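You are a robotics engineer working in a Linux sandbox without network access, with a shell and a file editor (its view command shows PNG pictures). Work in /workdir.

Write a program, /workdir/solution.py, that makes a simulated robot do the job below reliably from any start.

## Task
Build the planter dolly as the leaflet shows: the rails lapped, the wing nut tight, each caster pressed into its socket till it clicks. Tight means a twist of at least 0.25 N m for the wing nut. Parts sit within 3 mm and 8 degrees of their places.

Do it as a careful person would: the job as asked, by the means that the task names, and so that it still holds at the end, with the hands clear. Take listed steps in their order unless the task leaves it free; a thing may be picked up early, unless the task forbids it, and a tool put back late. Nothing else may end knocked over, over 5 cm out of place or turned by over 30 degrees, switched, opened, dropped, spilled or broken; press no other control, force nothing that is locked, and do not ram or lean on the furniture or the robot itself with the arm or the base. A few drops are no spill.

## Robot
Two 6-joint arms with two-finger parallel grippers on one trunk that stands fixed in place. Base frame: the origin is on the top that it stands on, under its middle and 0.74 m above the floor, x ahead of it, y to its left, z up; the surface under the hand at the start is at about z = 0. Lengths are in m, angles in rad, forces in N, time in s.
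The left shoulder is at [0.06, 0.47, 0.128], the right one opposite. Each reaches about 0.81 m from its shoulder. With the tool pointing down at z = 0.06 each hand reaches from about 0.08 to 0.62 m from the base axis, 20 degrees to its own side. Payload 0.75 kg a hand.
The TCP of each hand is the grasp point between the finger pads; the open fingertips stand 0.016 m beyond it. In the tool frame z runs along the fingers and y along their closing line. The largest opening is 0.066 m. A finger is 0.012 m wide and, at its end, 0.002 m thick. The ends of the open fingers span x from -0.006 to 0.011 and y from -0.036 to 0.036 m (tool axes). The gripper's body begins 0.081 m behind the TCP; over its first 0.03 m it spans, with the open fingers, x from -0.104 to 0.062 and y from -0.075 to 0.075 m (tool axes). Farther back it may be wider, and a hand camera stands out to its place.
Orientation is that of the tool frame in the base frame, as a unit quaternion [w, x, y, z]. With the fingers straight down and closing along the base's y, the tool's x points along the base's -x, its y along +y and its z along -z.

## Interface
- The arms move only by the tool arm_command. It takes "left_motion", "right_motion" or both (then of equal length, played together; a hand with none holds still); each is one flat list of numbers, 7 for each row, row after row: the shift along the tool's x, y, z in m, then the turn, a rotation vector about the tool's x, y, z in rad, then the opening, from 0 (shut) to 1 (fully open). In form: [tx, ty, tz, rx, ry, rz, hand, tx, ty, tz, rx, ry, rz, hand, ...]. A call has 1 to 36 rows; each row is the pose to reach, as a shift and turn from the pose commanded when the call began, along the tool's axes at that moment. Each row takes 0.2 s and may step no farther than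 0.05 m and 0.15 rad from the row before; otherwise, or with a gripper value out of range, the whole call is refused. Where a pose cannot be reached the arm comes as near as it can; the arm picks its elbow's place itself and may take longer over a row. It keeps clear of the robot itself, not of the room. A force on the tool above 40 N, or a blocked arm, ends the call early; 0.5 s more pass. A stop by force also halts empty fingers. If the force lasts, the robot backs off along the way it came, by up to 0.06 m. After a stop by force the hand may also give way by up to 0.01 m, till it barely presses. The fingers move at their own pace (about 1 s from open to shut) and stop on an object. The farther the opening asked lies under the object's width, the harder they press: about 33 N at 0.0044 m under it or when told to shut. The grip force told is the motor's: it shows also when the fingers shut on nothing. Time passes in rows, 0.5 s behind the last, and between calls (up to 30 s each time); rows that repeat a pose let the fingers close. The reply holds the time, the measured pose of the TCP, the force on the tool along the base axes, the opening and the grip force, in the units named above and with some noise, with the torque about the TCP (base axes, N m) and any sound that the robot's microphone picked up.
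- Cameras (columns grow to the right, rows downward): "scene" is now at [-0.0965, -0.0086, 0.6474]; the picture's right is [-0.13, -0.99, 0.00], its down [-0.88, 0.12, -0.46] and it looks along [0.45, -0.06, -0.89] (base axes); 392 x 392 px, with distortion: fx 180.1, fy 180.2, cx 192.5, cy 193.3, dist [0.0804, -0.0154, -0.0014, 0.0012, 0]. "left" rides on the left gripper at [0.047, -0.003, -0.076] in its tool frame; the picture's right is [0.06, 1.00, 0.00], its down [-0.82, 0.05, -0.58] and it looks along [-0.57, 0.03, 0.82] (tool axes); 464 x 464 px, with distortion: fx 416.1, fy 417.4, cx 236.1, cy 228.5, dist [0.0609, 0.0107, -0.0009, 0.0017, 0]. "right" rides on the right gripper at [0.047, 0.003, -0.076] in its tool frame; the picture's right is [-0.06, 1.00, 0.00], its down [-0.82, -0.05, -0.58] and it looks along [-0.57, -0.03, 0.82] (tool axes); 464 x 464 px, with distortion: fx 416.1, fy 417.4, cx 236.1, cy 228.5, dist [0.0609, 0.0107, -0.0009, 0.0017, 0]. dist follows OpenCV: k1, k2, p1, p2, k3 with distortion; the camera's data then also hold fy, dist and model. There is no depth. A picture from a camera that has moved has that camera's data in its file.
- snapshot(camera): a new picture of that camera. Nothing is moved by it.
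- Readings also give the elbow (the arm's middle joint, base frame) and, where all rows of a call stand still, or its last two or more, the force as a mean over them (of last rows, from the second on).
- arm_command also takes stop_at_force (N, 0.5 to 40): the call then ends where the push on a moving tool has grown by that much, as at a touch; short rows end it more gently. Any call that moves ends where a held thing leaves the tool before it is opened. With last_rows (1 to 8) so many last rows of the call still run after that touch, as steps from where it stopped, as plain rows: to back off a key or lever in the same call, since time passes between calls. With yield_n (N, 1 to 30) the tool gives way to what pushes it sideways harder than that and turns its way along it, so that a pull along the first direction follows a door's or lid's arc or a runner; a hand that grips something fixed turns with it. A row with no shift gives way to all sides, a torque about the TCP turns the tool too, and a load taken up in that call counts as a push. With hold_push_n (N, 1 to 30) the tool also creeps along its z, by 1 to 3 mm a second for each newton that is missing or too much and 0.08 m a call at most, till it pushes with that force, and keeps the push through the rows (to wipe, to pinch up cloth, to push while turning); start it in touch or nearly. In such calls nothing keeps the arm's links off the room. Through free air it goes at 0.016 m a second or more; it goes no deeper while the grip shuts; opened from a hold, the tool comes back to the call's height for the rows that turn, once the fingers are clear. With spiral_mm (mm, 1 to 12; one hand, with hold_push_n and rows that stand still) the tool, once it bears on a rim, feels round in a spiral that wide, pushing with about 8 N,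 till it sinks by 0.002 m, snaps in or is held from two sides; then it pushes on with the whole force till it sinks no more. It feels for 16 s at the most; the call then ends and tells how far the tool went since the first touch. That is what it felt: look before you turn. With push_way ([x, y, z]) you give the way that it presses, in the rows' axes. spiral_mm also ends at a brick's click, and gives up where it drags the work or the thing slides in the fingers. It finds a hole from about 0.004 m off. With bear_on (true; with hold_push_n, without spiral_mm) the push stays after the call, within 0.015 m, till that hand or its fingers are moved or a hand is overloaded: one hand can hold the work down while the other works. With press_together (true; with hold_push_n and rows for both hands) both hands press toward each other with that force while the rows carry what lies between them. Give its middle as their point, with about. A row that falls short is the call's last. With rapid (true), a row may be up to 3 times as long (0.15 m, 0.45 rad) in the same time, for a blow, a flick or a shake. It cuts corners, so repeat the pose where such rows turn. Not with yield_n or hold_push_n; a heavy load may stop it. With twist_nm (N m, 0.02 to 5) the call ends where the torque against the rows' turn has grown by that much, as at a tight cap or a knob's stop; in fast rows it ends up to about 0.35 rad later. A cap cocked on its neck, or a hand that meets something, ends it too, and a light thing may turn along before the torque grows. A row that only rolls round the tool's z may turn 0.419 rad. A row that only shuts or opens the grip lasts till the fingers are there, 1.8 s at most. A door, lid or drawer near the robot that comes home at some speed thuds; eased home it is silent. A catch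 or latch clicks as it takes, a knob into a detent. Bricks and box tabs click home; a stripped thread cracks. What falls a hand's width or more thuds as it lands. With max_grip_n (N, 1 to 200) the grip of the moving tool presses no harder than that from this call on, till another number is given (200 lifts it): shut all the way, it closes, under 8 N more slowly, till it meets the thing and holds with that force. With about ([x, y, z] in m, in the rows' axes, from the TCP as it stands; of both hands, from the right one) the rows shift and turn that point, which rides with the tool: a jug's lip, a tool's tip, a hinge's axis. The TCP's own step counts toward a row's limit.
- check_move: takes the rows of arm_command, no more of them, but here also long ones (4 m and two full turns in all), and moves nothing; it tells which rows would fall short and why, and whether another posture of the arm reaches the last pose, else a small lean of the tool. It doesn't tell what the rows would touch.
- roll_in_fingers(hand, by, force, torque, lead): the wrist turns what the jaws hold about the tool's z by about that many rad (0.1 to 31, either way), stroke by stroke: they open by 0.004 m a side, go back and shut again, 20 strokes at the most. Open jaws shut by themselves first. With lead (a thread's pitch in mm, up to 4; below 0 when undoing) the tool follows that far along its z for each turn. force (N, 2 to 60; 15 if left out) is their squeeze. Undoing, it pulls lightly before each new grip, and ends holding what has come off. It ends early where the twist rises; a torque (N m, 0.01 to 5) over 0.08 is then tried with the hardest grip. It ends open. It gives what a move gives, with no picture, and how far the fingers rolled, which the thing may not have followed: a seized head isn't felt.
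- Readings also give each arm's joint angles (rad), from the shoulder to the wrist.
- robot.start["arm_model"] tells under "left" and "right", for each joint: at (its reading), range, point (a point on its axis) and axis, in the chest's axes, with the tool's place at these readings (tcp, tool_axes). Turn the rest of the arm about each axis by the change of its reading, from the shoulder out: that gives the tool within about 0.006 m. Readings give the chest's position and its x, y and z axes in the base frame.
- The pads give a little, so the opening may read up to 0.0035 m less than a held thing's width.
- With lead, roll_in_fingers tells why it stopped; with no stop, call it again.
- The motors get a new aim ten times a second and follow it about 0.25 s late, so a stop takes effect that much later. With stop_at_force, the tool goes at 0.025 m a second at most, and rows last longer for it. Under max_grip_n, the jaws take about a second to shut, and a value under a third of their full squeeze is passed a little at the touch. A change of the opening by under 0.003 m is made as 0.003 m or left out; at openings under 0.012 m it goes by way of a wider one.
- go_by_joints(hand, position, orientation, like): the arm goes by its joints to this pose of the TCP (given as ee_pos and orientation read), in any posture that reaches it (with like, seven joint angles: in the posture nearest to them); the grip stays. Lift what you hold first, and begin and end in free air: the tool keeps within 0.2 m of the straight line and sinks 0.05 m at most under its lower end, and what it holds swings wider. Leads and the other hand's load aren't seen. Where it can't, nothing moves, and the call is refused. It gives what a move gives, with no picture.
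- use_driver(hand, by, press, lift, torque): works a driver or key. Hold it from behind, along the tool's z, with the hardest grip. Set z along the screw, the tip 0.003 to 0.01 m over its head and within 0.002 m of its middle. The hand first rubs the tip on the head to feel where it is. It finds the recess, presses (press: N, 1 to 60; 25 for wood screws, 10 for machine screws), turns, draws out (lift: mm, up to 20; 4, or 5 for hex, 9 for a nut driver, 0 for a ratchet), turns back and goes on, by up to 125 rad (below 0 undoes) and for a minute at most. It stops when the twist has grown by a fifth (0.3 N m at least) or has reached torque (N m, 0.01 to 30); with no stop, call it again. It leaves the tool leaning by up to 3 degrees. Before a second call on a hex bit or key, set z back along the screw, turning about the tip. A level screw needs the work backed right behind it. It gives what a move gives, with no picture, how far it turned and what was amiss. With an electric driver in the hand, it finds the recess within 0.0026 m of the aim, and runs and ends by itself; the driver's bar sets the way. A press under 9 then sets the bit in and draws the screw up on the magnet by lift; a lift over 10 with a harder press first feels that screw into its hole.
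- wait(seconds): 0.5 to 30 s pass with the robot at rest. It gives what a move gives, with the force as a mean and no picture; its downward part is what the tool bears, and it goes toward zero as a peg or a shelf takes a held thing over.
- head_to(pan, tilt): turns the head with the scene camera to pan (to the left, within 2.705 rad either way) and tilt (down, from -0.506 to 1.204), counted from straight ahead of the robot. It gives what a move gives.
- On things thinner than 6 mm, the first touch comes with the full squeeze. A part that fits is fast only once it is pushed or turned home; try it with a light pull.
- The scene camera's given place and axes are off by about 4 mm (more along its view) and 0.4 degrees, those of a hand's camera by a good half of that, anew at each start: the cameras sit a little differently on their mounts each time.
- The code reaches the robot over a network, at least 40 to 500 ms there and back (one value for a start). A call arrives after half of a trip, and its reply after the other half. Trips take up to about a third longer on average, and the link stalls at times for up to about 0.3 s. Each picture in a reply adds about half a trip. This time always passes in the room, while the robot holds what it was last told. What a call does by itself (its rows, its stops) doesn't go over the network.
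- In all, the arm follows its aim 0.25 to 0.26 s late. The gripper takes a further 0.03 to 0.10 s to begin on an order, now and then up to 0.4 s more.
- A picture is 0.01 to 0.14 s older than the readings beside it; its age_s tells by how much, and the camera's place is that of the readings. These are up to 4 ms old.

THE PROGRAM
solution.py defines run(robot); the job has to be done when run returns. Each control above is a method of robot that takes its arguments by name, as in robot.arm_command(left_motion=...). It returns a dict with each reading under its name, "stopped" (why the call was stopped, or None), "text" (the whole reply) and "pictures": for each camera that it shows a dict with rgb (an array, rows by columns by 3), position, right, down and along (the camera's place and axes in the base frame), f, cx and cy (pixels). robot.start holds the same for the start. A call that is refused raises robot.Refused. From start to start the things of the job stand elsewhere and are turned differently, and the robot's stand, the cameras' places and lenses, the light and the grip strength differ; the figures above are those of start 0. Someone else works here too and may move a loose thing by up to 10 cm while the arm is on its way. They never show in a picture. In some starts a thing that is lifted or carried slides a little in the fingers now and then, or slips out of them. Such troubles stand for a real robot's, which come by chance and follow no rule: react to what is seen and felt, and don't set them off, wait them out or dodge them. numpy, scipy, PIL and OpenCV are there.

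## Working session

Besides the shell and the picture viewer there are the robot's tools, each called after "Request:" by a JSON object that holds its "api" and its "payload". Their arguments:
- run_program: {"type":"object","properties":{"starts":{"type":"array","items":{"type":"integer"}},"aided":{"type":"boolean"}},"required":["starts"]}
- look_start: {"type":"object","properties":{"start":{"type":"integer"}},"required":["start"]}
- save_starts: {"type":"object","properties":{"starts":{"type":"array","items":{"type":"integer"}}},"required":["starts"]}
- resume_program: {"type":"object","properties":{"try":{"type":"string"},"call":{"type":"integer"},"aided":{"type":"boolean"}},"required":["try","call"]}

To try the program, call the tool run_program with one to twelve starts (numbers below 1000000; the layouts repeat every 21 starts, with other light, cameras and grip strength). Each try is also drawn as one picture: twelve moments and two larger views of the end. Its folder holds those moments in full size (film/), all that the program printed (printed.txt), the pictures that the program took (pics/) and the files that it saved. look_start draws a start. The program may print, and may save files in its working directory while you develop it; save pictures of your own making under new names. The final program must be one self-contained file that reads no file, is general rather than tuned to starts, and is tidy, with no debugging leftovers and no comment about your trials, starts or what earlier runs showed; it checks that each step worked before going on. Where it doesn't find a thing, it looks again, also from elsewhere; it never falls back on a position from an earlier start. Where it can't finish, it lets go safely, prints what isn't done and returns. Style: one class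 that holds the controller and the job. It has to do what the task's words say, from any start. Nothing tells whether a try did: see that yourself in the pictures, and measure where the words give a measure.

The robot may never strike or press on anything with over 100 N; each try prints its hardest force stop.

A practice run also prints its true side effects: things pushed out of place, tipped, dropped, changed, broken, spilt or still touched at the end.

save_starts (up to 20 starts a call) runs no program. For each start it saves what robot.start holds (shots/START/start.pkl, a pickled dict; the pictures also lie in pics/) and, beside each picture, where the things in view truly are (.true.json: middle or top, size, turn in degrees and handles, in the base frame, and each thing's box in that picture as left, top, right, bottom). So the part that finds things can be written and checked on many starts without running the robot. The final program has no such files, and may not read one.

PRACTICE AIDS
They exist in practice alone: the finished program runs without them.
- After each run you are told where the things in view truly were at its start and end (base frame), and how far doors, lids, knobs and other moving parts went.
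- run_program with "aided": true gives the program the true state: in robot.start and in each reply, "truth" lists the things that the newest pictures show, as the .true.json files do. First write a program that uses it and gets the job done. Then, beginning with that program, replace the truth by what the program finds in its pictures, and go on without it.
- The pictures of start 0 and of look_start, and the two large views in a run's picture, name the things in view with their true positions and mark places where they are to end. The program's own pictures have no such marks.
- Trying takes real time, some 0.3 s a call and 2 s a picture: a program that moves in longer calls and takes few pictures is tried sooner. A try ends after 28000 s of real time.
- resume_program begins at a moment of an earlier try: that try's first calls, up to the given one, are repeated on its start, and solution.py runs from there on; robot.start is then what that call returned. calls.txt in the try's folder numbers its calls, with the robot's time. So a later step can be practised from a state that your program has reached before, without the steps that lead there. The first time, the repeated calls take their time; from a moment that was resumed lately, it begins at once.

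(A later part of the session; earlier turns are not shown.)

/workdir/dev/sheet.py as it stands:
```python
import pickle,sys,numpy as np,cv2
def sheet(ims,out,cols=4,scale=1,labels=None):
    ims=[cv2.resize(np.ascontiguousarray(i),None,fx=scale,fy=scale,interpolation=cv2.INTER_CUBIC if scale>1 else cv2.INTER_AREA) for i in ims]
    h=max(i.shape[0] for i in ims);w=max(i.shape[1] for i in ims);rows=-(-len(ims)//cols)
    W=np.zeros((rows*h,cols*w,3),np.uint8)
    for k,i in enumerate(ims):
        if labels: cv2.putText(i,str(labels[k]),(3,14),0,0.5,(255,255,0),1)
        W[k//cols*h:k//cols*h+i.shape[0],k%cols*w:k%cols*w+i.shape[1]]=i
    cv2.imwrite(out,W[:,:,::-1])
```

```bash
cd /workdir; cat src/80_hands.py src/85_nut.py src/90_job.py
```

```text
    # ------------------------------------------------------------ picking and placing

    def reachable(self, hand, pose):
        q = self.joints(hand, pose, -0.03)
        if q is None:
            raise RuntimeError(f'the {hand} arm does not reach that far')
        return q

    def pick(self, item, way):
        """Takes a part the planned way, having seen that it is still there."""
        hand, grasp, arm = way.hand, way.grasp, self.arms[way.hand]
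        label = inverse(item.pose) @ way.pose

        def aim(back):
            return item.pose @ label @ grasp.pose @ frame(place=(0, 0, -back))

        self.mishaps[hand, id(grasp)] += 1
        arm.opening = opening_for(grasp.width + 2 * JAW_GAP)
        self.travel(hand, self.reachable(hand, aim(BACK_OFF)))
        self.confirm(item, self.look(hand))
        self.glide(hand, aim(16 * MM))
        self.settle(hand, grasp.spot, apply(aim(16 * MM), grasp.spot), 2 * MM, 2)
        self.glide(hand, aim(3 * MM))
        item.pose = item.pose @ label
        self.shut_on(hand, item, grasp, 0.9 * MM)
        self.mishaps[hand, id(grasp)] -= 1

    def shut_on(self, hand, item, grasp, tolerance):
        """Centres the open jaws on a part and shuts them."""
        arm = self.arms[hand]
        if self.settle(hand, grasp.spot, apply(item.pose @ grasp.pose, grasp.spot), tolerance) > 5 * MM:
            raise RuntimeError(f'the fingers do not get round the {item.kind.name}')
        self.set_jaws(hand, 0)
        self.note('shut', hand, to_twist(inverse(item.pose @ grasp.pose) @ self.tool(hand)), arm.width * 1000)
        if abs(arm.width - grasp.width) > GRIP_TOLERANCE:
            raise RuntimeError(f'the fingers missed the {item.kind.name}')
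        arm.held, arm.grasp, arm.grip = item, grasp, inverse(self.tool(hand)) @ item.pose
        arm.grip[1, 3] -= apply(arm.grip @ grasp.pose, grasp.spot)[1]

    def hover(self, hand, goal, lift):
        """The tool pose that holds the part this high over its goal."""
        return shifted(goal @ inverse(self.arms[hand].grip), UP * lift)

    def let_go(self, hand, height=HOVER):
        """Opens the jaws and draws the hand straight up."""
        arm = self.arms[hand]
        arm.held = None
        self.set_jaws(hand, arm.width + 2 * JAW_GAP)
        self.lift(hand, height)

    def lift(self, hand, height):
        points = self.moving_points(hand)
        path = self.raised(hand, self.arms[hand].q, apply(self.tool(hand), points)[:, 2].min() + height, points)
        if path and len(path) > 1:
            self.follow(hand, path[1:])

    def put_down(self, hand, goal):
        """Sets the held part down on a level top."""
        arm, item = self.arms[hand], self.arms[hand].held
        self.travel(hand, self.reachable(hand, self.hover(hand, goal, HOVER)))
        self.check_grip(hand, self.look(hand))
        self.glide(hand, self.hover(hand, goal, 10 * MM))
        self.glide(hand, self.hover(hand, goal, 3 * MM))
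        self.settle(hand, arm.grip[:3, 3], goal[:3, 3], 1.0 * MM, 2)
        self.note('down', hand, to_twist(inverse(goal) @ self.tool(hand) @ arm.grip))
        item.pose = shifted(goal, (self.tool(hand) @ arm.grip - goal)[:3, 3] * [1, 1, 0])
        self.let_go(hand)

    def fetch(self, items, goals, grasps=None):
        """Gets one of these parts into a hand so that it can go to one of the goals; returns that hand and goal."""
        for _ in range(4):
            item, (pick, place, direct) = self.first_plan(items, goals, grasps)
            self.pick(item, pick)
            if direct:
                return place.hand, place.pose
            self.put_down(place.hand, place.pose)
            items = [item]
        raise RuntimeError(f'no good hold on the {item.kind.name} was found')

    def first_plan(self, items, goals, grasps):
        for item in items[:-1]:
            with suppress(RuntimeError):
                return item, self.plan(item, goals, grasps)
        return items[-1], self.plan(items[-1], goals, grasps)

    # ------------------------------------------------------------ fitting parts together

    def line_up(self, hand, base, seat, way_in):
        """Looks at the held part and at its seat on the base, from a pose that shows both."""
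        goal = base.pose @ seat
        over = self.hover(hand, goal, way_in.travel + HOVER)
        mouth = frame(place=apply(goal, way_in.tip) + UP * way_in.travel)
        ring = np.array([apply(turn, (11 * MM, 0, 2 * MM)) for turn in spun(mouth, 12)])
        ahead, left = unit(np.cross(over[:3, 1], UP)), over[:3, 1]
        options = [self.joints(hand, shifted(over, x * ahead + y * left + z * UP)) for x in np.arange(-3, 4) * 0.02
                   for y in (0, -0.04, 0.04, -0.06, 0.06) for z in (0, 0.03)]
        options = self.free_poses(hand, [q for q in options if q is not None], 8 * MM)
        self.travel(hand, min(options, default=self.reachable(hand, over), key=lambda q: 3 * apart(
            self.tool(hand, q), over)[0] - self.visible_share(hand, q, ring, base)))
        view = self.look(hand)
        self.check_grip(hand, view)
        self.confirm(base, view, mouth[:3, 3])

    def descend(self, hand, point, start, distance):
        """Lowers a point of the tool from over start, till that far below it or till a light touch stops it.

        Returns how far below start it is.
        """
        def depth():
            return (start - apply(self.tool(hand), point))[2]

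        shortfall = 0
        while depth() < distance - 0.5 * MM and shortfall < 4 * MM:
            before, step = depth(), min(3.5 * MM, distance + MM - depth())
            if before < 2 * MM:
                self.nudge(hand, point, start - UP * (before + step), stride=2 * MM)
            else:
                self.glide(hand, shifted(self.tool(hand), -UP * step), stride=2 * MM)
            gained = depth() - before
            shortfall = shortfall + step - gained if gained < 0.6 * step else 0
            self.note('feed', (apply(self.tool(hand), point) - start) * 1000, np.array(self.reply[f'{hand}_contact_force']))
        reached = depth()
        self.ease(hand, shortfall + MM)
        return reached

    def feed(self, hand, goal, way_in):
        """Lowers the held part into its seat as far as it slides with a light touch; returns how far it is in."""
        tip = apply(self.arms[hand].grip, way_in.tip)
        mouth = apply(goal, way_in.tip) + UP * way_in.travel
        for gap in (25 * MM, 9 * MM):
            self.glide(hand, self.hover(hand, goal, way_in.travel + gap))
        self.note('settle', self.nudge(hand, tip, mouth + UP * 6 * MM) * 1000)
        self.settle(hand, tip, mouth + UP * 3.5 * MM, 0.6 * MM, 5)
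        return self.descend(hand, tip, mouth, way_in.travel)

    def insert(self, hand, base, goal):
        """Enters the held part into its seat, trying round about if it lands on the rim."""
        item, seat = self.arms[hand].held, inverse(base.pose) @ goal
        way_in = ENTRIES[item.kind.name]
        for offset in [0, 0, 1.3, -1.3, 1.3j, -1.3j]:
            self.line_up(hand, base, seat, way_in)
            aside = rz(heading(self.tool(hand))) @ [offset.real * MM, offset.imag * MM, 0]
            depth = self.feed(hand, shifted(base.pose @ seat, aside), way_in)
            self.note('insert', item.kind.name, offset, depth * 1000)
            if depth > way_in.safe:
                item.built, item.pose = True, base.pose @ seat
                return depth
        raise RuntimeError(f'the {item.kind.name} does not go in')

    def press(self, item, forces):
        """Presses a part with the fingertips, harder and harder till it clicks; returns how far it is above its seat."""
        ways = self.stances([shifted(item.pose, UP * 16 * MM)], PRESSES[item.kind.name], self.rooms([item]), True)
        if not ways:
            raise RuntimeError(f'there is no room to press the {item.kind.name}')
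        hand, grasp = ways[0].hand, ways[0].grasp
        aim = item.pose @ grasp.pose
        top = apply(aim, grasp.spot)
        self.arms[hand].opening = opening_for(grasp.width)
        self.travel(hand, self.reachable(hand, shifted(aim, UP * HOVER)))
        self.glide(hand, shifted(aim, UP * 20 * MM))
        self.settle(hand, grasp.spot, top + UP * 15 * MM, 1.2 * MM, 3)
        self.descend(hand, grasp.spot, top, 0)
        for force in forces:
            self.bear(hand, force)
            height = (apply(self.tool(hand), grasp.spot) - top)[2]
            self.note('press', force, (apply(self.tool(hand), grasp.spot) - top) * 1000, np.array(self.reply[f'{hand}_contact_force']), self.clicked, bool(self.reply['stopped']))
            if self.clicked or self.reply['stopped']:
                break
        self.lift(hand, HOVER)
        return height

    # ------------------------------------------------------------ the wing nut

    def regrip_nut(self, hand, nut, home):
        """Opens the jaws, turns the wrist back, sees where nut and dolly are now, and takes the nut again."""
        arm = self.arms[hand]
        nut.pose = frame(rz(heading(self.tool(hand) @ arm.grip)), nut.pose[:3, 3])
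        arm.held = None
        self.relax(hand)
        self.set_jaws(hand, NUT_SWING)
        starts = [(self.joints(hand, nut.pose @ grasp.pose, -0.03), grasp) for grasp in NUT_TURNING]
        starts = [(q, grasp) for q, grasp in starts if q is not None]
        if not starts:
            raise RuntimeError(f'the {hand} arm does not reach the wing nut')
        q, grasp = min(starts, key=lambda start: start[0][5])
        self.follow(hand, [q])
        view = self.look(hand)
        rails = thing(FRAME, self.first(BOLT_RAIL).pose)
        rails.built = True
        self.confirm(rails, view, nut.pose[:3, 3])
        seen = self.located(nut, view, (0.0003, 0.0003, 0.002, 0.001, 0.001, 0.2))
        if seen is not None:
            nut.pose = frame(rz(heading(seen)), (*nut.pose[:2, 3], max((seen[2, 3] + nut.pose[2, 3]) / 2, RAIL_TOP)))
        homeward = np.clip((home - nut.pose[:3, 3]) * [0.2, 0.2, 0], -0.7 * MM, 0.7 * MM)
        self.shut_on(hand, thing(NUT, shifted(nut.pose, homeward)), grasp, 1.3 * MM)

    def stroke(self, hand, nut, readings):
        """Turns the nut as far as the wrist goes, in short steps near the rail; True once the twist shows it tight.

        The hand bears down meanwhile, so that the dolly does not turn along. The readings so far tell the
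        wrist's own friction.
        """
        arm, twists = self.arms[hand], [0.0]
        while arm.q[5] < STROKE_END - 0.05 and self.tool(hand)[2, 3] - FINGERTIP > RAIL_TOP + 1.5 * MM:
            begun, biting = arm.q[5], twists[-1] > 0.13
            free_run = (nut.pose[2, 3] - RAIL_TOP - 1.3 * MM) / NUT_PITCH * 2 * math.pi
            self.bear(hand, 13 if biting else 7, min(0.07 if biting else max(free_run, 0.2), STROKE_END - begun))
            nut.pose[2, 3] = max(nut.pose[2, 3] - NUT_PITCH * (arm.q[5] - begun) / (2 * math.pi), RAIL_TOP)
            readings.append(self.reply[f'{hand}_moment'][2])
            twists.append(readings[-1] - np.clip(np.median(readings), 0.05, 0.25))
            self.note('stroke', arm.q[5], self.tool(hand)[:3, 3] * 1000, nut.pose[2, 3] * 1000, twists[-1], arm.width * 1000)
            if min(twists[-2:]) > NUT_TWIST or min(twists[-5:]) > 0.75 * NUT_TWIST:
                return True
        return False

    def tighten(self, nut):
        """Runs the nut down the bolt by half turns, and tightens it."""
        hand = next((hand for hand, arm in self.arms.items() if arm.held), None)
        if hand is None:
            ways = self.stances([nut.pose], NUT_TURNING, self.rooms([nut]), True)
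            if not ways:
                raise RuntimeError('there is no room to turn the wing nut')
            hand = ways[0].hand
            self.pick(nut, ways[0])
        home, readings = nut.pose[:3, 3].copy(), [0.08] * 9
        for _ in range(24):
            if self.stroke(hand, nut, readings):
                break
            self.regrip_nut(hand, nut, home)
        else:
            raise RuntimeError('the wing nut does not get tight')
        nut.pose = frame(rz(heading(self.tool(hand) @ self.arms[hand].grip)), nut.pose[:3, 3])
        self.relax(hand)
        self.let_go(hand)
        if nut.pose[2, 3] > RAIL_TOP + 2.5 * MM:
            raise RuntimeError('the wing nut is stuck above the rail')

    # ------------------------------------------------------------ the job

    def rails(self):
        """Both rails, where they are or are to be on the dolly."""
        bolt, cross = (self.first(of_kind) for of_kind in RAILS)
        bolt = bolt if bolt.built else thing(BOLT_RAIL, self.site)
        return [bolt, cross if cross.built else thing(CROSS_RAIL, bolt.pose @ LAPPED)]

    def seats(self, of_kind):
        """The free places for parts of a kind, each with the part that it lies on."""
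        rails = self.rails()
        if of_kind is CROSS_RAIL:
            return [(rails[0], pose) for pose in spun(rails[1].pose, 2)]
        if of_kind is NUT:
            return [(rails[0], pose) for pose in spun(shifted(rails[0].pose, UP * RAIL_TOP), 12)]
        places = [(rail, rail.pose @ frame(place=(x, 0, RAIL_TOP - SOCKET_NECK)))
                  for rail in rails for x in (-HOLE_SPAN, HOLE_SPAN)]
        if of_kind is CASTER:
            sockets = self.parts(SOCKET, True) or [thing(SOCKET, pose) for _, pose in places]
            places = [(socket, shifted(socket.pose, UP * SOCKET_HEIGHT)) for socket in sockets]
        return [(base, turned) for base, pose in places for turned in spun(pose)
                if all(apart(item.pose, pose)[0] > 0.05 for item in self.parts(of_kind, True))]

    def parts(self, of_kind, built):
        """The parts of a kind that are on the dolly, or are not; the nearest to it first."""
        parts = [item for item in self.things if item.kind is of_kind and item.built == built]
        return sorted(parts, key=lambda item: np.linalg.norm(middle_of(item) - self.site[:3, 3]))

    def choose_site(self):
        rooms = self.rooms([item for item in self.things if item.kind.name in GRASPS])
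        for self.site in self.sites():
            wanted = [(spun(rail.pose, 2), GRASPS[rail.kind.name]) for rail in self.rails()]
            wanted += [([pose], NUT_TURNING) for _, pose in self.seats(NUT)[:6]]
            wanted += [([pose], PRESSES[CASTER.name]) for _, pose in self.seats(CASTER)[::24]]
            if all(self.stances(poses, grasps, rooms, False) for poses, grasps in wanted):
                return
        raise RuntimeError('there is no room for the dolly')

    def clear_site(self, rail):
        """Moves aside the loose parts that lie where this rail is to go, or that the dolly would shut in."""
        kept = widened(height_map([rail]), SITE_MARGIN - 4 * MM)
        dolly = self.rails() + [thing(CASTER, pose) for _, pose in self.seats(CASTER)[::6]]
        for item in self.things:
            if item.kind.name not in GRASPS or item.built or item.kind is rail.kind:
                continue
            in_the_way = kept[cell_of(apply(item.pose, item.kind.shape.skin))].any()
            if not in_the_way and item.kind not in RAILS:
                before, after = (self.stances(same_looking(item), GRASPS[item.kind.name], self.rooms([item], added), True)
                                 for added in ([], dolly if item.kind is CASTER else dolly[:2]))
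                in_the_way = before and (not after or after[0].cost > before[0].cost + 3)
            if in_the_way:
                goals = [pose for _, pose in self.seats(item.kind)]
                pick, place, _ = self.plan(item, goals, aside=True)
                self.pick(item, pick)
                self.put_down(place.hand, place.pose)

    def lay_bolt_rail(self):
        rail = self.first(BOLT_RAIL)
        self.choose_site()
        self.clear_site(self.rails()[0])
        if apart(rail.pose, self.site)[0] > 2 * MM or abs(wrap(heading(rail.pose) - heading(self.site), math.pi)) > DEG:
            self.put_down(*self.fetch([rail], spun(self.site, 2)))
        rail.built = True

    def stand_up_nut(self, nut):
        """Sets the nut upright on a rail, where the fingers can take it from above."""
        spots = [rail.pose @ frame(place=(x, 0, RAIL_TOP)) for rail in self.rails() for x in (-0.07, 0.07)]
        rooms = self.rooms([nut])
        goals = [pose for spot in spots for pose in spun(spot, 12) if self.stances([pose], NUT_TURNING, rooms, True)]
        if not goals:
            raise RuntimeError('there is no room to stand the wing nut up')
        self.put_down(*self.fetch([nut], goals))

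    def mount(self, of_kind):
        """Takes a loose part of this kind and enters it into a free seat."""
        items = self.parts(of_kind, False)
        if not items:
            raise RuntimeError(f'a {of_kind.name} is missing')
        if of_kind is CROSS_RAIL:
            self.clear_site(self.rails()[1])
        if of_kind is NUT and items[0].pose[2, 2] < 0.9:
            self.stand_up_nut(items[0])
        seats = [(base, inverse(base.pose) @ pose, pose) for base, pose in self.seats(of_kind)]
        hand, goal = self.fetch(items, [pose for *_, pose in seats], NUT_TURNING if of_kind is NUT else None)
        base, seat, _ = next(entry for entry in seats if entry[2] is goal)
        item, self.clicked = self.arms[hand].held, False
        depth = self.insert(hand, base, base.pose @ seat)
        if of_kind is NUT:
            item.pose[2, 3] = BOLT_TOP - depth
        else:
            self.let_go(hand)

    def fasten(self, item):
        """Makes a part that sits on the dolly fast, and checks that it is home."""
        if item.kind is NUT:
            self.tighten(item)
            self.inspected(self.rails(), self.views_of(item.pose[:3, 3], 0.33, 0))
        elif item.kind is CASTER:
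            if not self.clicked:
                self.press(item, range(10, 31, 3))
            if not self.clicked:
                raise RuntimeError('a caster did not click into its socket')
        elif abs(self.press(item, (8, 8))) > 2.5 * MM:
            raise RuntimeError(f'the {item.kind.name} is not down in its seat')
        item.done = True

    def advance(self):
        """Does the next step of the leaflet; False if there is none left."""
        if not self.first(BOLT_RAIL).built:
            self.lay_bolt_rail()
            return True
        for of_kind in STEPS:
            for item in self.parts(of_kind, True):
                if not item.done:
                    self.fasten(item)
                    return True
            if len(self.parts(of_kind, True)) < of_kind.count:
                self.mount(of_kind)
                return True
        return False

    def free_hands(self):
        """Puts down what a hand still holds, and lifts the hands clear."""
        for hand, arm in self.arms.items():
            if arm.held and not arm.held.built:
                rooms = self.rooms()
                layovers = itertools.islice(self.layovers(arm.held, self.site[:3, 3]), 80)
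                ways = (way for poses in layovers for way in self.stances(poses, [arm.grasp], rooms, False, [hand]))
                with suppress(RuntimeError, StopIteration):
                    self.put_down(hand, next(ways).pose)
            if self.tool(hand)[2, 3] < 0.15:
                self.let_go(hand, 0.1)

    def build(self):
        """The whole job. After a setback the table is surveyed anew, and the work goes on from what is there."""
        troubles, setbacks = (RuntimeError, self.robot.Refused), Counter()
        while max(setbacks.values(), default=0) < SETBACKS:
            try:
                self.survey()
                while self.advance():
                    pass
                break
            except troubles as trouble:
                print(f'Setback: {trouble}')
                setbacks[sum(item.done for item in self.things)] += 1
                with suppress(*troubles):
                    self.free_hands()
        for hand in HANDS:
            with suppress(*troubles):
                self.park(hand)
        counts = {k.name: k.count - sum(item.kind is k and item.done for item in self.things) for k in STEPS}
        undone = ', '.join(f'{count} x {name}' for name, count in counts.items() if count)
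        print(f'Not fitted: {undone}' if undone else 'The dolly is built.')


def run(robot):
    DollyBuilder(robot).build()
```

```bash
cd /workdir; cat dev/hook.py dev/devrun.py dev/rp.py dev/ed.py dev/m.py; ls dev
```

```text
import glob,pickle,time,os
def load(extra=''):
    g={}
    src=''.join(open(f).read() for f in sorted(glob.glob('/workdir/src/*.py')))
    open('/workdir/tmp/all.py','w').write(src)
    exec(compile(src,'/workdir/tmp/all.py','exec'),g);return g
def slim(v):
    from types import SimpleNamespace as R
    return R(**{k:x for k,x in vars(v).items() if k in('rgb','f','centre','pinhole','pose','free','hand','mount','q','tool')})
"""dev harness: checkpoints, overlays, logging"""
import sys,time,pickle,os,io,traceback
sys.path.insert(0,'/workdir/dev')
import hook
G=hook.load();globals().update(G)
np.set_printoptions(precision=2,suppress=True,linewidth=200)
def registry():
    R={}
    for n,v in G.items():
        if isinstance(v,Record) and hasattr(v,'shape'): R['k:'+v.name]=v
        if isinstance(v,list) and v and isinstance(v[0],Record) and hasattr(v[0],'spot'):
            for i,g in enumerate(v): R[f'{n}:{i}']=g
    for n,l in GRASPS.items():
        for i,g in enumerate(l): R[f'g:{n}:{i}']=g
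    return R
REG=registry();IDS={id(v):k for k,v in REG.items() if k.startswith('k:')}
class P(pickle.Pickler):
    def persistent_id(s,o): return IDS.get(id(o))
class U(pickle.Unpickler):
    def persistent_load(s,k): return REG[k]
def dump(o,f): P(open(f,'wb')).dump(o)
def undump(f): return U(open(f,'rb')).load()
class Proxy:
    def __init__(s,robot,n=0): s.r=robot;s.n=n;s.start=robot.start;s.Refused=robot.Refused;s.log=open('replies.txt','w');s.truth=None
    def __getattr__(s,name):
        f=getattr(s.r,name)
        def call(**k):
            s.n+=1
            r=f(**k)
            if r.get('truth'): s.truth=r['truth']
            opt={a:b for a,b in k.items() if 'motion' not in a}
            rows=[len(b)//7 for a,b in k.items() if 'motion' in a]
            if name!='snapshot': s.log.write(f'#{s.n} {name} {rows} {opt}\n{r.get("text")}\n');s.log.flush()
            return r
        return call
def fmt(x):
    if isinstance(x,np.ndarray) and x.shape==(6,): return '[%s mm %s deg]'%((x[:3]*1000).round(1),(x[3:]/DEG).round(1))
    if isinstance(x,float): return '%.3f'%x
    return str(x)
def overlay(view,pairs,scale=2):
    im=cv2.resize(view.rgb,None,fx=scale,fy=scale,interpolation=cv2.INTER_CUBIC)
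    for model,pose,col in pairs:
        for p in edge_samples(model,pose,view,(),6).pixels: cv2.circle(im,tuple(int(round(v)) for v in (p+.5)*scale-.5),1,col,-1)
    return im
class Dev(DollyBuilder):
    def say(s,*a):
        line=' '.join([f'#{s.robot.n}',*[fmt(x) for x in a]]);open('detail.txt','a').write(line+'\n')
        if a[0] not in s.quiet: print(line,flush=True)
    quiet=('settle','feed','sighted','held','shut','down','stroke')
    def note(s,what,*a):
        if what in('sighted','held'):
            item,view,found,extra=a
            before=item.pose if what=='sighted' else view.tool@s.arms[view.hand].grip
            d=np.r_[apply(found.pose,item.kind.shape.middle)-apply(before,item.kind.shape.middle),to_twist(found.pose@inverse(before))[3:]]
            s.say(what,item.kind.name,'score %.2f/%.2f seen %.0f'%(found.score,found.weakest,found.seen),extra,*([d] if what=='sighted' else []))
            name=f'v{s.robot.n:03d}_{what}'
            cv2.imwrite(name+'.jpg',overlay(view,[(item.kind.shape,before,(255,0,0)),(item.kind.shape,found.pose,(0,255,0))])[:,:,::-1])
            dump((hook.slim(view),item.kind,before,found.pose,[thing(o.kind,o.pose) for o in s.things if o is not item],s.arms[view.hand].width),name+'.pkl')
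        else: s.say(what,*a)
    def ck(s,label=''):
        dump({k:v for k,v in vars(s).items() if k!='robot'},f'ck{s.robot.n}.pkl');s.say('CK',label,'t=%.0f'%s.reply['time_s'])
    def status(s,hand,label=''):
        r=s.reply;s.say(label,(s.tool(hand)[:3,3]*1000).round(1),'F',np.array(r[hand+'_contact_force']),'M',np.array(r[hand+'_moment']),'w %.1f'%(r[hand+'_width']*1000),r['stopped'] or '')
    def shot(s,hand,name=None):
        v=s.look(hand);cv2.imwrite(name or f'v{s.robot.n:03d}_shot.jpg',cv2.resize(v.rgb,None,fx=2,fy=2,interpolation=cv2.INTER_CUBIC)[:,:,::-1]);return v
def begin(robot,ck=None):
    if ck is None: return Dev(Proxy(robot))
    b=Dev.__new__(Dev);vars(b).update(undump('/workdir/runs/'+ck));b.robot=Proxy(robot,int(ck.split('/ck')[1][:-4]));b.mishaps=Counter();[vars(a).setdefault('tints',[]) for a in b.arms.values()];vars(b).setdefault('clicked',False);return b
def full(robot,ck=None):
    b=begin(robot,ck);adv=lambda:DollyBuilder.advance(b);sur=lambda:DollyBuilder.survey(b)
    def advance():
        r=adv();b.ck();return r
    def survey():
        if ck and not b.robot.__dict__.get('once'): b.robot.once=1;return
        try: sur()
        finally: b.say('survey',[(i.kind.name[:3],(middle_of(i)*1000).round().astype(int).tolist()) for i in b.things])
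        b.ck()
    G['SETBACKS']=3;Dev.advance=lambda s:advance();Dev.survey=lambda s:survey()
    b.quiet=Dev.quiet+('CK','press','survey','insert')
    b.build();b.say('END t=%.0f cpu=%.0f'%(b.reply['time_s'],time.process_time()))
    return b
"""offline replay of a run's pictures"""
import sys,re,json,glob;sys.path.insert(0,'/workdir/dev')
from devrun import *
from sheet import sheet
def replies(run):
    R={};n=None
    for line in open(f'/workdir/runs/{run}/replies.txt'):
        m=re.match(r'#(\d+) ',line)
        if m: n=int(m[1]);R[n]={'stopped':None};continue
        k,_,v=line.partition(': ')
        try: R[n][k]=json.loads(v)
        except Exception: R[n][k]=v.strip()
    return R
def picture(f):
    d=json.load(open(f));d['rgb']=cv2.imread(f[:-5]+'.png')[:,:,::-1].copy();return d
def views(b,run,lo,hi):
    R=replies(run);out=[]
    fs=sorted([f for f in glob.glob(f'/workdir/runs/{run}/pics/*.json') if '/000_' not in f],key=lambda f:int(f.split('/')[-1].split('_')[0]))
    ns=[int(l.split()[0]) for l in open(f'/workdir/runs/{run}/calls.txt') if 'snapshot' in l][-len(fs):]
    for n,f in zip(ns,fs):
        hand=f.split('/')[-1][:-5].split('_')[1]
        if lo<=n<=hi and hand in HANDS and n>0:
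            b.read(R[max(k for k in R if k<n)]);b.robot=Record(n=n,snapshot=lambda camera:dict(pictures={hand:picture(f)}));v=b.look(hand);v.n=n;out.append(v)
    return out
def state(ck):
    b=Dev.__new__(Dev);vars(b).update(undump('/workdir/runs/'+ck));b.robot=Record(n=0);b.note=lambda *a:None;[vars(a).setdefault('tints',[]) for a in b.arms.values()];return b
def fresh(run):
    """calibrate anew from the run's first scan"""
    R=replies(run);st=dict(pictures={h:picture(f'/workdir/runs/{run}/pics/000_{h}.json') for h in HANDS})
    s=int(run.split('start')[1]);old=undump(sorted(glob.glob(f'/workdir/runs/{run}/ck*.pkl'),key=lambda f:int(f.split('ck')[-1][:-4]))[0])
    b=Dev.__new__(Dev);vars(b).update(old);b.note=lambda *a:None;b.clicked=False
    for a in b.arms.values(): a.given_mount=a.mount=getattr(a,'given_mount',a.mount);a.correction=np.zeros(18);a.base=np.eye(4);a.tints=[]
    V=views(b,run,1,50)[:22];ok=b.calibrate(V);return b,V,old
def sub(p,*pairs):
    p='/workdir/src/'+p;s=open(p).read()
    for a,b in pairs:
        assert a in s,(p,a)
        s=s.replace(a,b)
    open(p,'w').write(s)
import sys,glob,cv2
from sheet import sheet
# usage: m.py cols scale files...
fs=[f for a in sys.argv[3:] for f in sorted(glob.glob(a))]
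sheet([cv2.imread(f)[:,:,::-1] for f in fs],'/workdir/tmp/a.png',int(sys.argv[1]),float(sys.argv[2]),[f.split('/')[-1][:-4] for f in fs])
__pycache__
an1.py
an10.py
an2.py
an3.py
an4.py
an5.py
an6.py
an7.py
an8.py
an9.py
b1.py
b10.py
b11.py
b12.py
b13.py
b2.py
b3.py
b4.py
b5.py
b6.py
b7.py
b8.py
b9.py
c1.py
c2.py
c3.py
c4.py
c5.py
c6.py
c7.py
c8.py
cad.py
d1.py
d2.py
d3.py
d4.py
d5.py
d6.py
d7.py
d8.py
d9.py
devrun.py
ed.py
hook.py
kin.py
m.py
mot.py
plot.py
rp.py
sheet.py
truth.py
vis.py
```

```bash
cd /workdir; cat dev/d6.py dev/d8.py dev/d9.py dev/d2.py dev/sheet.py; for r in runs/034* runs/035*; do echo $r $(ls $r/v*_held.pkl | wc -l) $(ls $r/v*_sighted.pkl | wc -l); done
```

```text
from rp import *
ims=[]
for f in sys.argv[1:]:
    v,k,before,found,others,w=undump('/workdir/runs/'+f+'_held.pkl');S=4 if k is not CASTER else 2
    im=overlay(Record(**{**vars(v),'rgb':np.uint8(255*(v.rgb/255.)**.7)}),[(k.shape,found,(0,255,0))],S)
    c=(project(v,apply(inverse(v.pose)@found,k.shape.middle))*S).astype(int);im=np.pad(im,((350,350),(350,350),(0,0)))
    ims.append(im[c[1]:c[1]+700,c[0]+50:c[0]+650]);g=inverse(v.tool)@found;print(f,(g[:3,3]*1000).round(1),g[:3,2])
sheet(ims,'/workdir/tmp/a.png',4,0.6,labels=sys.argv[1:])
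from rp import *
L=[]
for run in ['035_start2','035_start4','035_start5','035_start6','033_start1']:
  for f in sorted(glob.glob(f'/workdir/runs/{run}/v*.pkl')):
    v,k,before,found,others,w=undump(f)
    if k.name!=sys.argv[1]: continue
    c=inverse(v.pose)@found;d=np.linalg.norm(c[:3,3]);ang=math.degrees(math.acos(-c[:3,2]@c[:3,3]/d))
    L.append((f,v,k,found,d,ang))
print(len(L),[(round(l[4]*1000),round(l[5])) for l in L if l[4]<.14][::2])
ims=[];lab=[]
for want in map(float,sys.argv[2:]):
    f,v,k,found,d,ang=L.pop(min(range(len(L)),key=lambda i:abs(L[i][5]-want)+L[i][4]*300));S=5
    im=overlay(Record(**{**vars(v),'rgb':np.uint8(255*(v.rgb/255.)**.75)}),[(k.shape,found,(0,255,0))],S)
    c=(project(v,apply(inverse(v.pose)@found,k.shape.middle))*S).astype(int);im=np.pad(im,((450,450),(450,450),(0,0)))
    ims.append(im[c[1]:c[1]+900,c[0]+50:c[0]+850]);lab.append('%s %d'%(f[-22:-4],ang))
sheet(ims,'/workdir/tmp/a.png',3,0.58,labels=lab)
from rp import *
ims=[]
for f,S in [('035_start4/v683_held',2.6),('035_start2/v931_held',2.6),('035_start5/v598_held',2.0),('035_start5/v060_held',2.0),('033_start1/v270_held',3.2),('035_start2/v141_held',4)]:
    v,k,before,found,others,w=undump('/workdir/runs/'+f+'.pkl')
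    im=cv2.resize(np.uint8(255*(v.rgb/255.)**.7),None,fx=S,fy=S,interpolation=cv2.INTER_CUBIC)
    for p in edge_samples(k.shape,found,v,(),6).pixels: cv2.circle(im,tuple(int(round(x)) for x in (p+.5)*S-.5),1,(0,255,0),-1)
    c=(project(v,apply(inverse(v.pose)@found,np.array(AXLE)*MM if k is CASTER else k.shape.middle))*S).astype(int);im=np.pad(im,((350,350),(350,350),(0,0)))
    ims.append(im[c[1]+60:c[1]+640,c[0]+20:c[0]+680])
sheet(ims,'/workdir/tmp/a.png',3,0.72)
from rp import *
for run in sys.argv[1:]:
    out={}
    for f in sorted(glob.glob(f'/workdir/runs/{run}/v*_sighted.pkl'),key=lambda f:int(f.split('/v')[-1].split('_')[0])):
        v,k,before,found,others,w=undump(f)
        r=undistorted(dict(rgb=v.rgb,f=v.f,cx=v.centre[0],cy=v.centre[1],position=v.pose[:3,3],right=v.pose[:3,0],down=v.pose[:3,1],along=v.pose[:3,2]));v.gx,v.gy=r.gx,r.gy
        it=thing(k,found);oth=[o for o in neighbours(it,others,.15) if not(k is FRAME and o.kind in RAILS)]
        c=onto_table(v.pose,np.array([[0,0,1.]]),.026)[0] if k.colour==WOOD else middle_of(it)
        a=fit(k.shape,found,[v],frame(place=c),(.004,.004,.005,.003,.003,.04),oth,(5,4,3,3,2,2))
        if a.score>.3: out.setdefault((v.hand,k.name),[]).append(round((apply(a.pose@inverse(found),c)-c)[2]*1000,1))
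    print(run)
    for key in sorted(out): print('  ',key,np.array(out[key])[:16])
import pickle,sys,numpy as np,cv2
def sheet(ims,out,cols=4,scale=1,labels=None):
    ims=[cv2.resize(np.ascontiguousarray(i),None,fx=scale,fy=scale,interpolation=cv2.INTER_CUBIC if scale>1 else cv2.INTER_AREA) for i in ims]
    h=max(i.shape[0] for i in ims);w=max(i.shape[1] for i in ims);rows=-(-len(ims)//cols)
    W=np.zeros((rows*h,cols*w,3),np.uint8)
    for k,i in enumerate(ims):
        if labels: cv2.putText(i,str(labels[k]),(3,14),0,0.5,(255,255,0),1)
        W[k//cols*h:k//cols*h+i.shape[0],k%cols*w:k%cols*w+i.shape[1]]=i
    cv2.imwrite(out,W[:,:,::-1])
runs/034_start1 3 6
runs/035_start2 39 59
runs/035_start3 3 4
runs/035_start4 27 50
runs/035_start5 24 47
runs/035_start6 18 37
runs/035_start7 8 9
```

```bash
cd /workdir; grep -h -E "held|insert|Setback" runs/035_start5/detail.txt | cut -c1-200 | head -70; cat runs/035_start5/printed.txt | head -30
```

```text
#60 held caster score 0.44/0.37 seen 302 [[ 1.7 -1.5 -1. ] mm [-0.9 -0.5 -0.6] deg]
#78 held bolt rail score 0.60/0.44 seen 266 [[ 0.4 -0.2 -0.5] mm [ 0.  -0.2  0.1] deg]
#93 held cross rail score 0.66/0.38 seen 97 [[ 0.2 -1.4  0.1] mm [-0.1 -0.2 -0.3] deg]
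#103 insert cross rail 0 -6.498
#105 held cross rail score 0.65/0.38 seen 97 [[-0. -0.  0.] mm [0. 0. 0.] deg]
#122 insert cross rail 0 26.609
#148 held wing nut score 0.37/0.31 seen 83 [[-1.6 -1.3  2.3] mm [-0.2  2.3  0.3] deg]
#160 held wing nut score 0.44/0.37 seen 156 [[ 2.  -1.5  1. ] mm [ 0.6  1.1 -0.5] deg]
#177 held wing nut score 0.45/0.38 seen 114 [[ 0.9 -0.3 -0.7] mm [-0.1  0.9  0.2] deg]
#192 insert wing nut 0 6.489
#340 held socket score 0.45/0.39 seen 103 [[-0.9 -1.5  1.4] mm [ 0.  -0.5  0. ] deg]
#353 insert socket 0 19.817
#378 held socket score 0.44/0.36 seen 110 [[-0.5 -1.   2.9] mm [ 0.5  1.6 -0.1] deg]
#388 insert socket 0 2.775
#390 held socket score 0.44/0.37 seen 111 [[ 0.2 -0.1 -0.2] mm [ 0.3 -0.1 -0.1] deg]
#400 insert socket 0 -4.126
#402 held socket score 0.44/0.39 seen 111 [[ 0.2 -0.1 -0.2] mm [-0.1 -0.3 -0. ] deg]
#416 insert socket 1.300 19.812
#438 held socket score 0.41/0.30 seen 104 [[-0.7 -0.9  2.7] mm [ 0.9  1.6 -0. ] deg]
#454 held socket score 0.46/0.41 seen 110 [[-1.6 -0.2  3.6] mm [ 0.4  2.6 -0.1] deg]
#471 insert socket 0 19.431
#498 held socket score 0.58/0.35 seen 100 [[ 0.6 -1.5  2.8] mm [0.1 5.8 0. ] deg]
#517 held socket score 0.47/0.38 seen 113 [[-2.7 -0.5  3.3] mm [-0.2  2.4  0. ] deg]
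#532 insert socket 0 18.695
#553 held caster score 0.40/0.33 seen 229 [[-2.  -0.3  4.1] mm [-0.1 -2.2 -0.2] deg]
#570 insert caster 0 25.311
#598 held caster score 0.47/0.43 seen 367 [[-0.4 -1.6 -0.7] mm [ 0.5 -0.4 -0.2] deg]
#600 held caster score 0.52/0.48 seen 366 [[ 0.1 -0.  -0.1] mm [ 0.  -0.4  0.3] deg]
#715 held caster score 0.44/0.31 seen 207 [[-0.1 -1.2  0.2] mm [-0.6 -2.1 -0.1] deg]
#727 insert caster 0 1.385
#729 held caster score 0.44/0.31 seen 209 [[-0.  -0.2 -0.1] mm [-0.1 -0.3 -0.4] deg]
#742 insert caster 0 3.358
#744 held caster score 0.44/0.30 seen 210 [[ 0.  -0.1  0. ] mm [-0.  -0.1 -0.2] deg]
#756 insert caster 1.300 1.053
#758 held caster score 0.44/0.30 seen 210 [[ 0.  0. -0.] mm [-0.   0.  -0.1] deg]
#777 insert caster -1.300 24.952
#803 held caster score 0.39/0.37 seen 245 [[-1.4 -0.4  0.2] mm [-0.6 -1.7  0.4] deg]
#823 insert caster 0 25.409
#847 held caster score 0.39/0.37 seen 244 [[-0.4 -0.3  0.9] mm [-0.7 -1.7  0. ] deg]
#867 insert caster 0 25.388
Setback: the socket is not where it was
Setback: the caster is not where it was
The dolly is built.
#884 END t=1442 cpu=96
```

```bash
cd /workdir/dev; python3 d8.py socket 10 30 45 60 75 120 2>&1 | tail -3
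```

```text
106 [(116, 19), (118, 23), (118, 23), (118, 23), (118, 20), (117, 20), (118, 11), (118, 11), (119, 22), (121, 14), (117, 36), (124, 21), (123, 30), (124, 23), (125, 18), (114, 20), (113, 18), (114, 17), (113, 21), (120, 20), (121, 12), (120, 12)]
```

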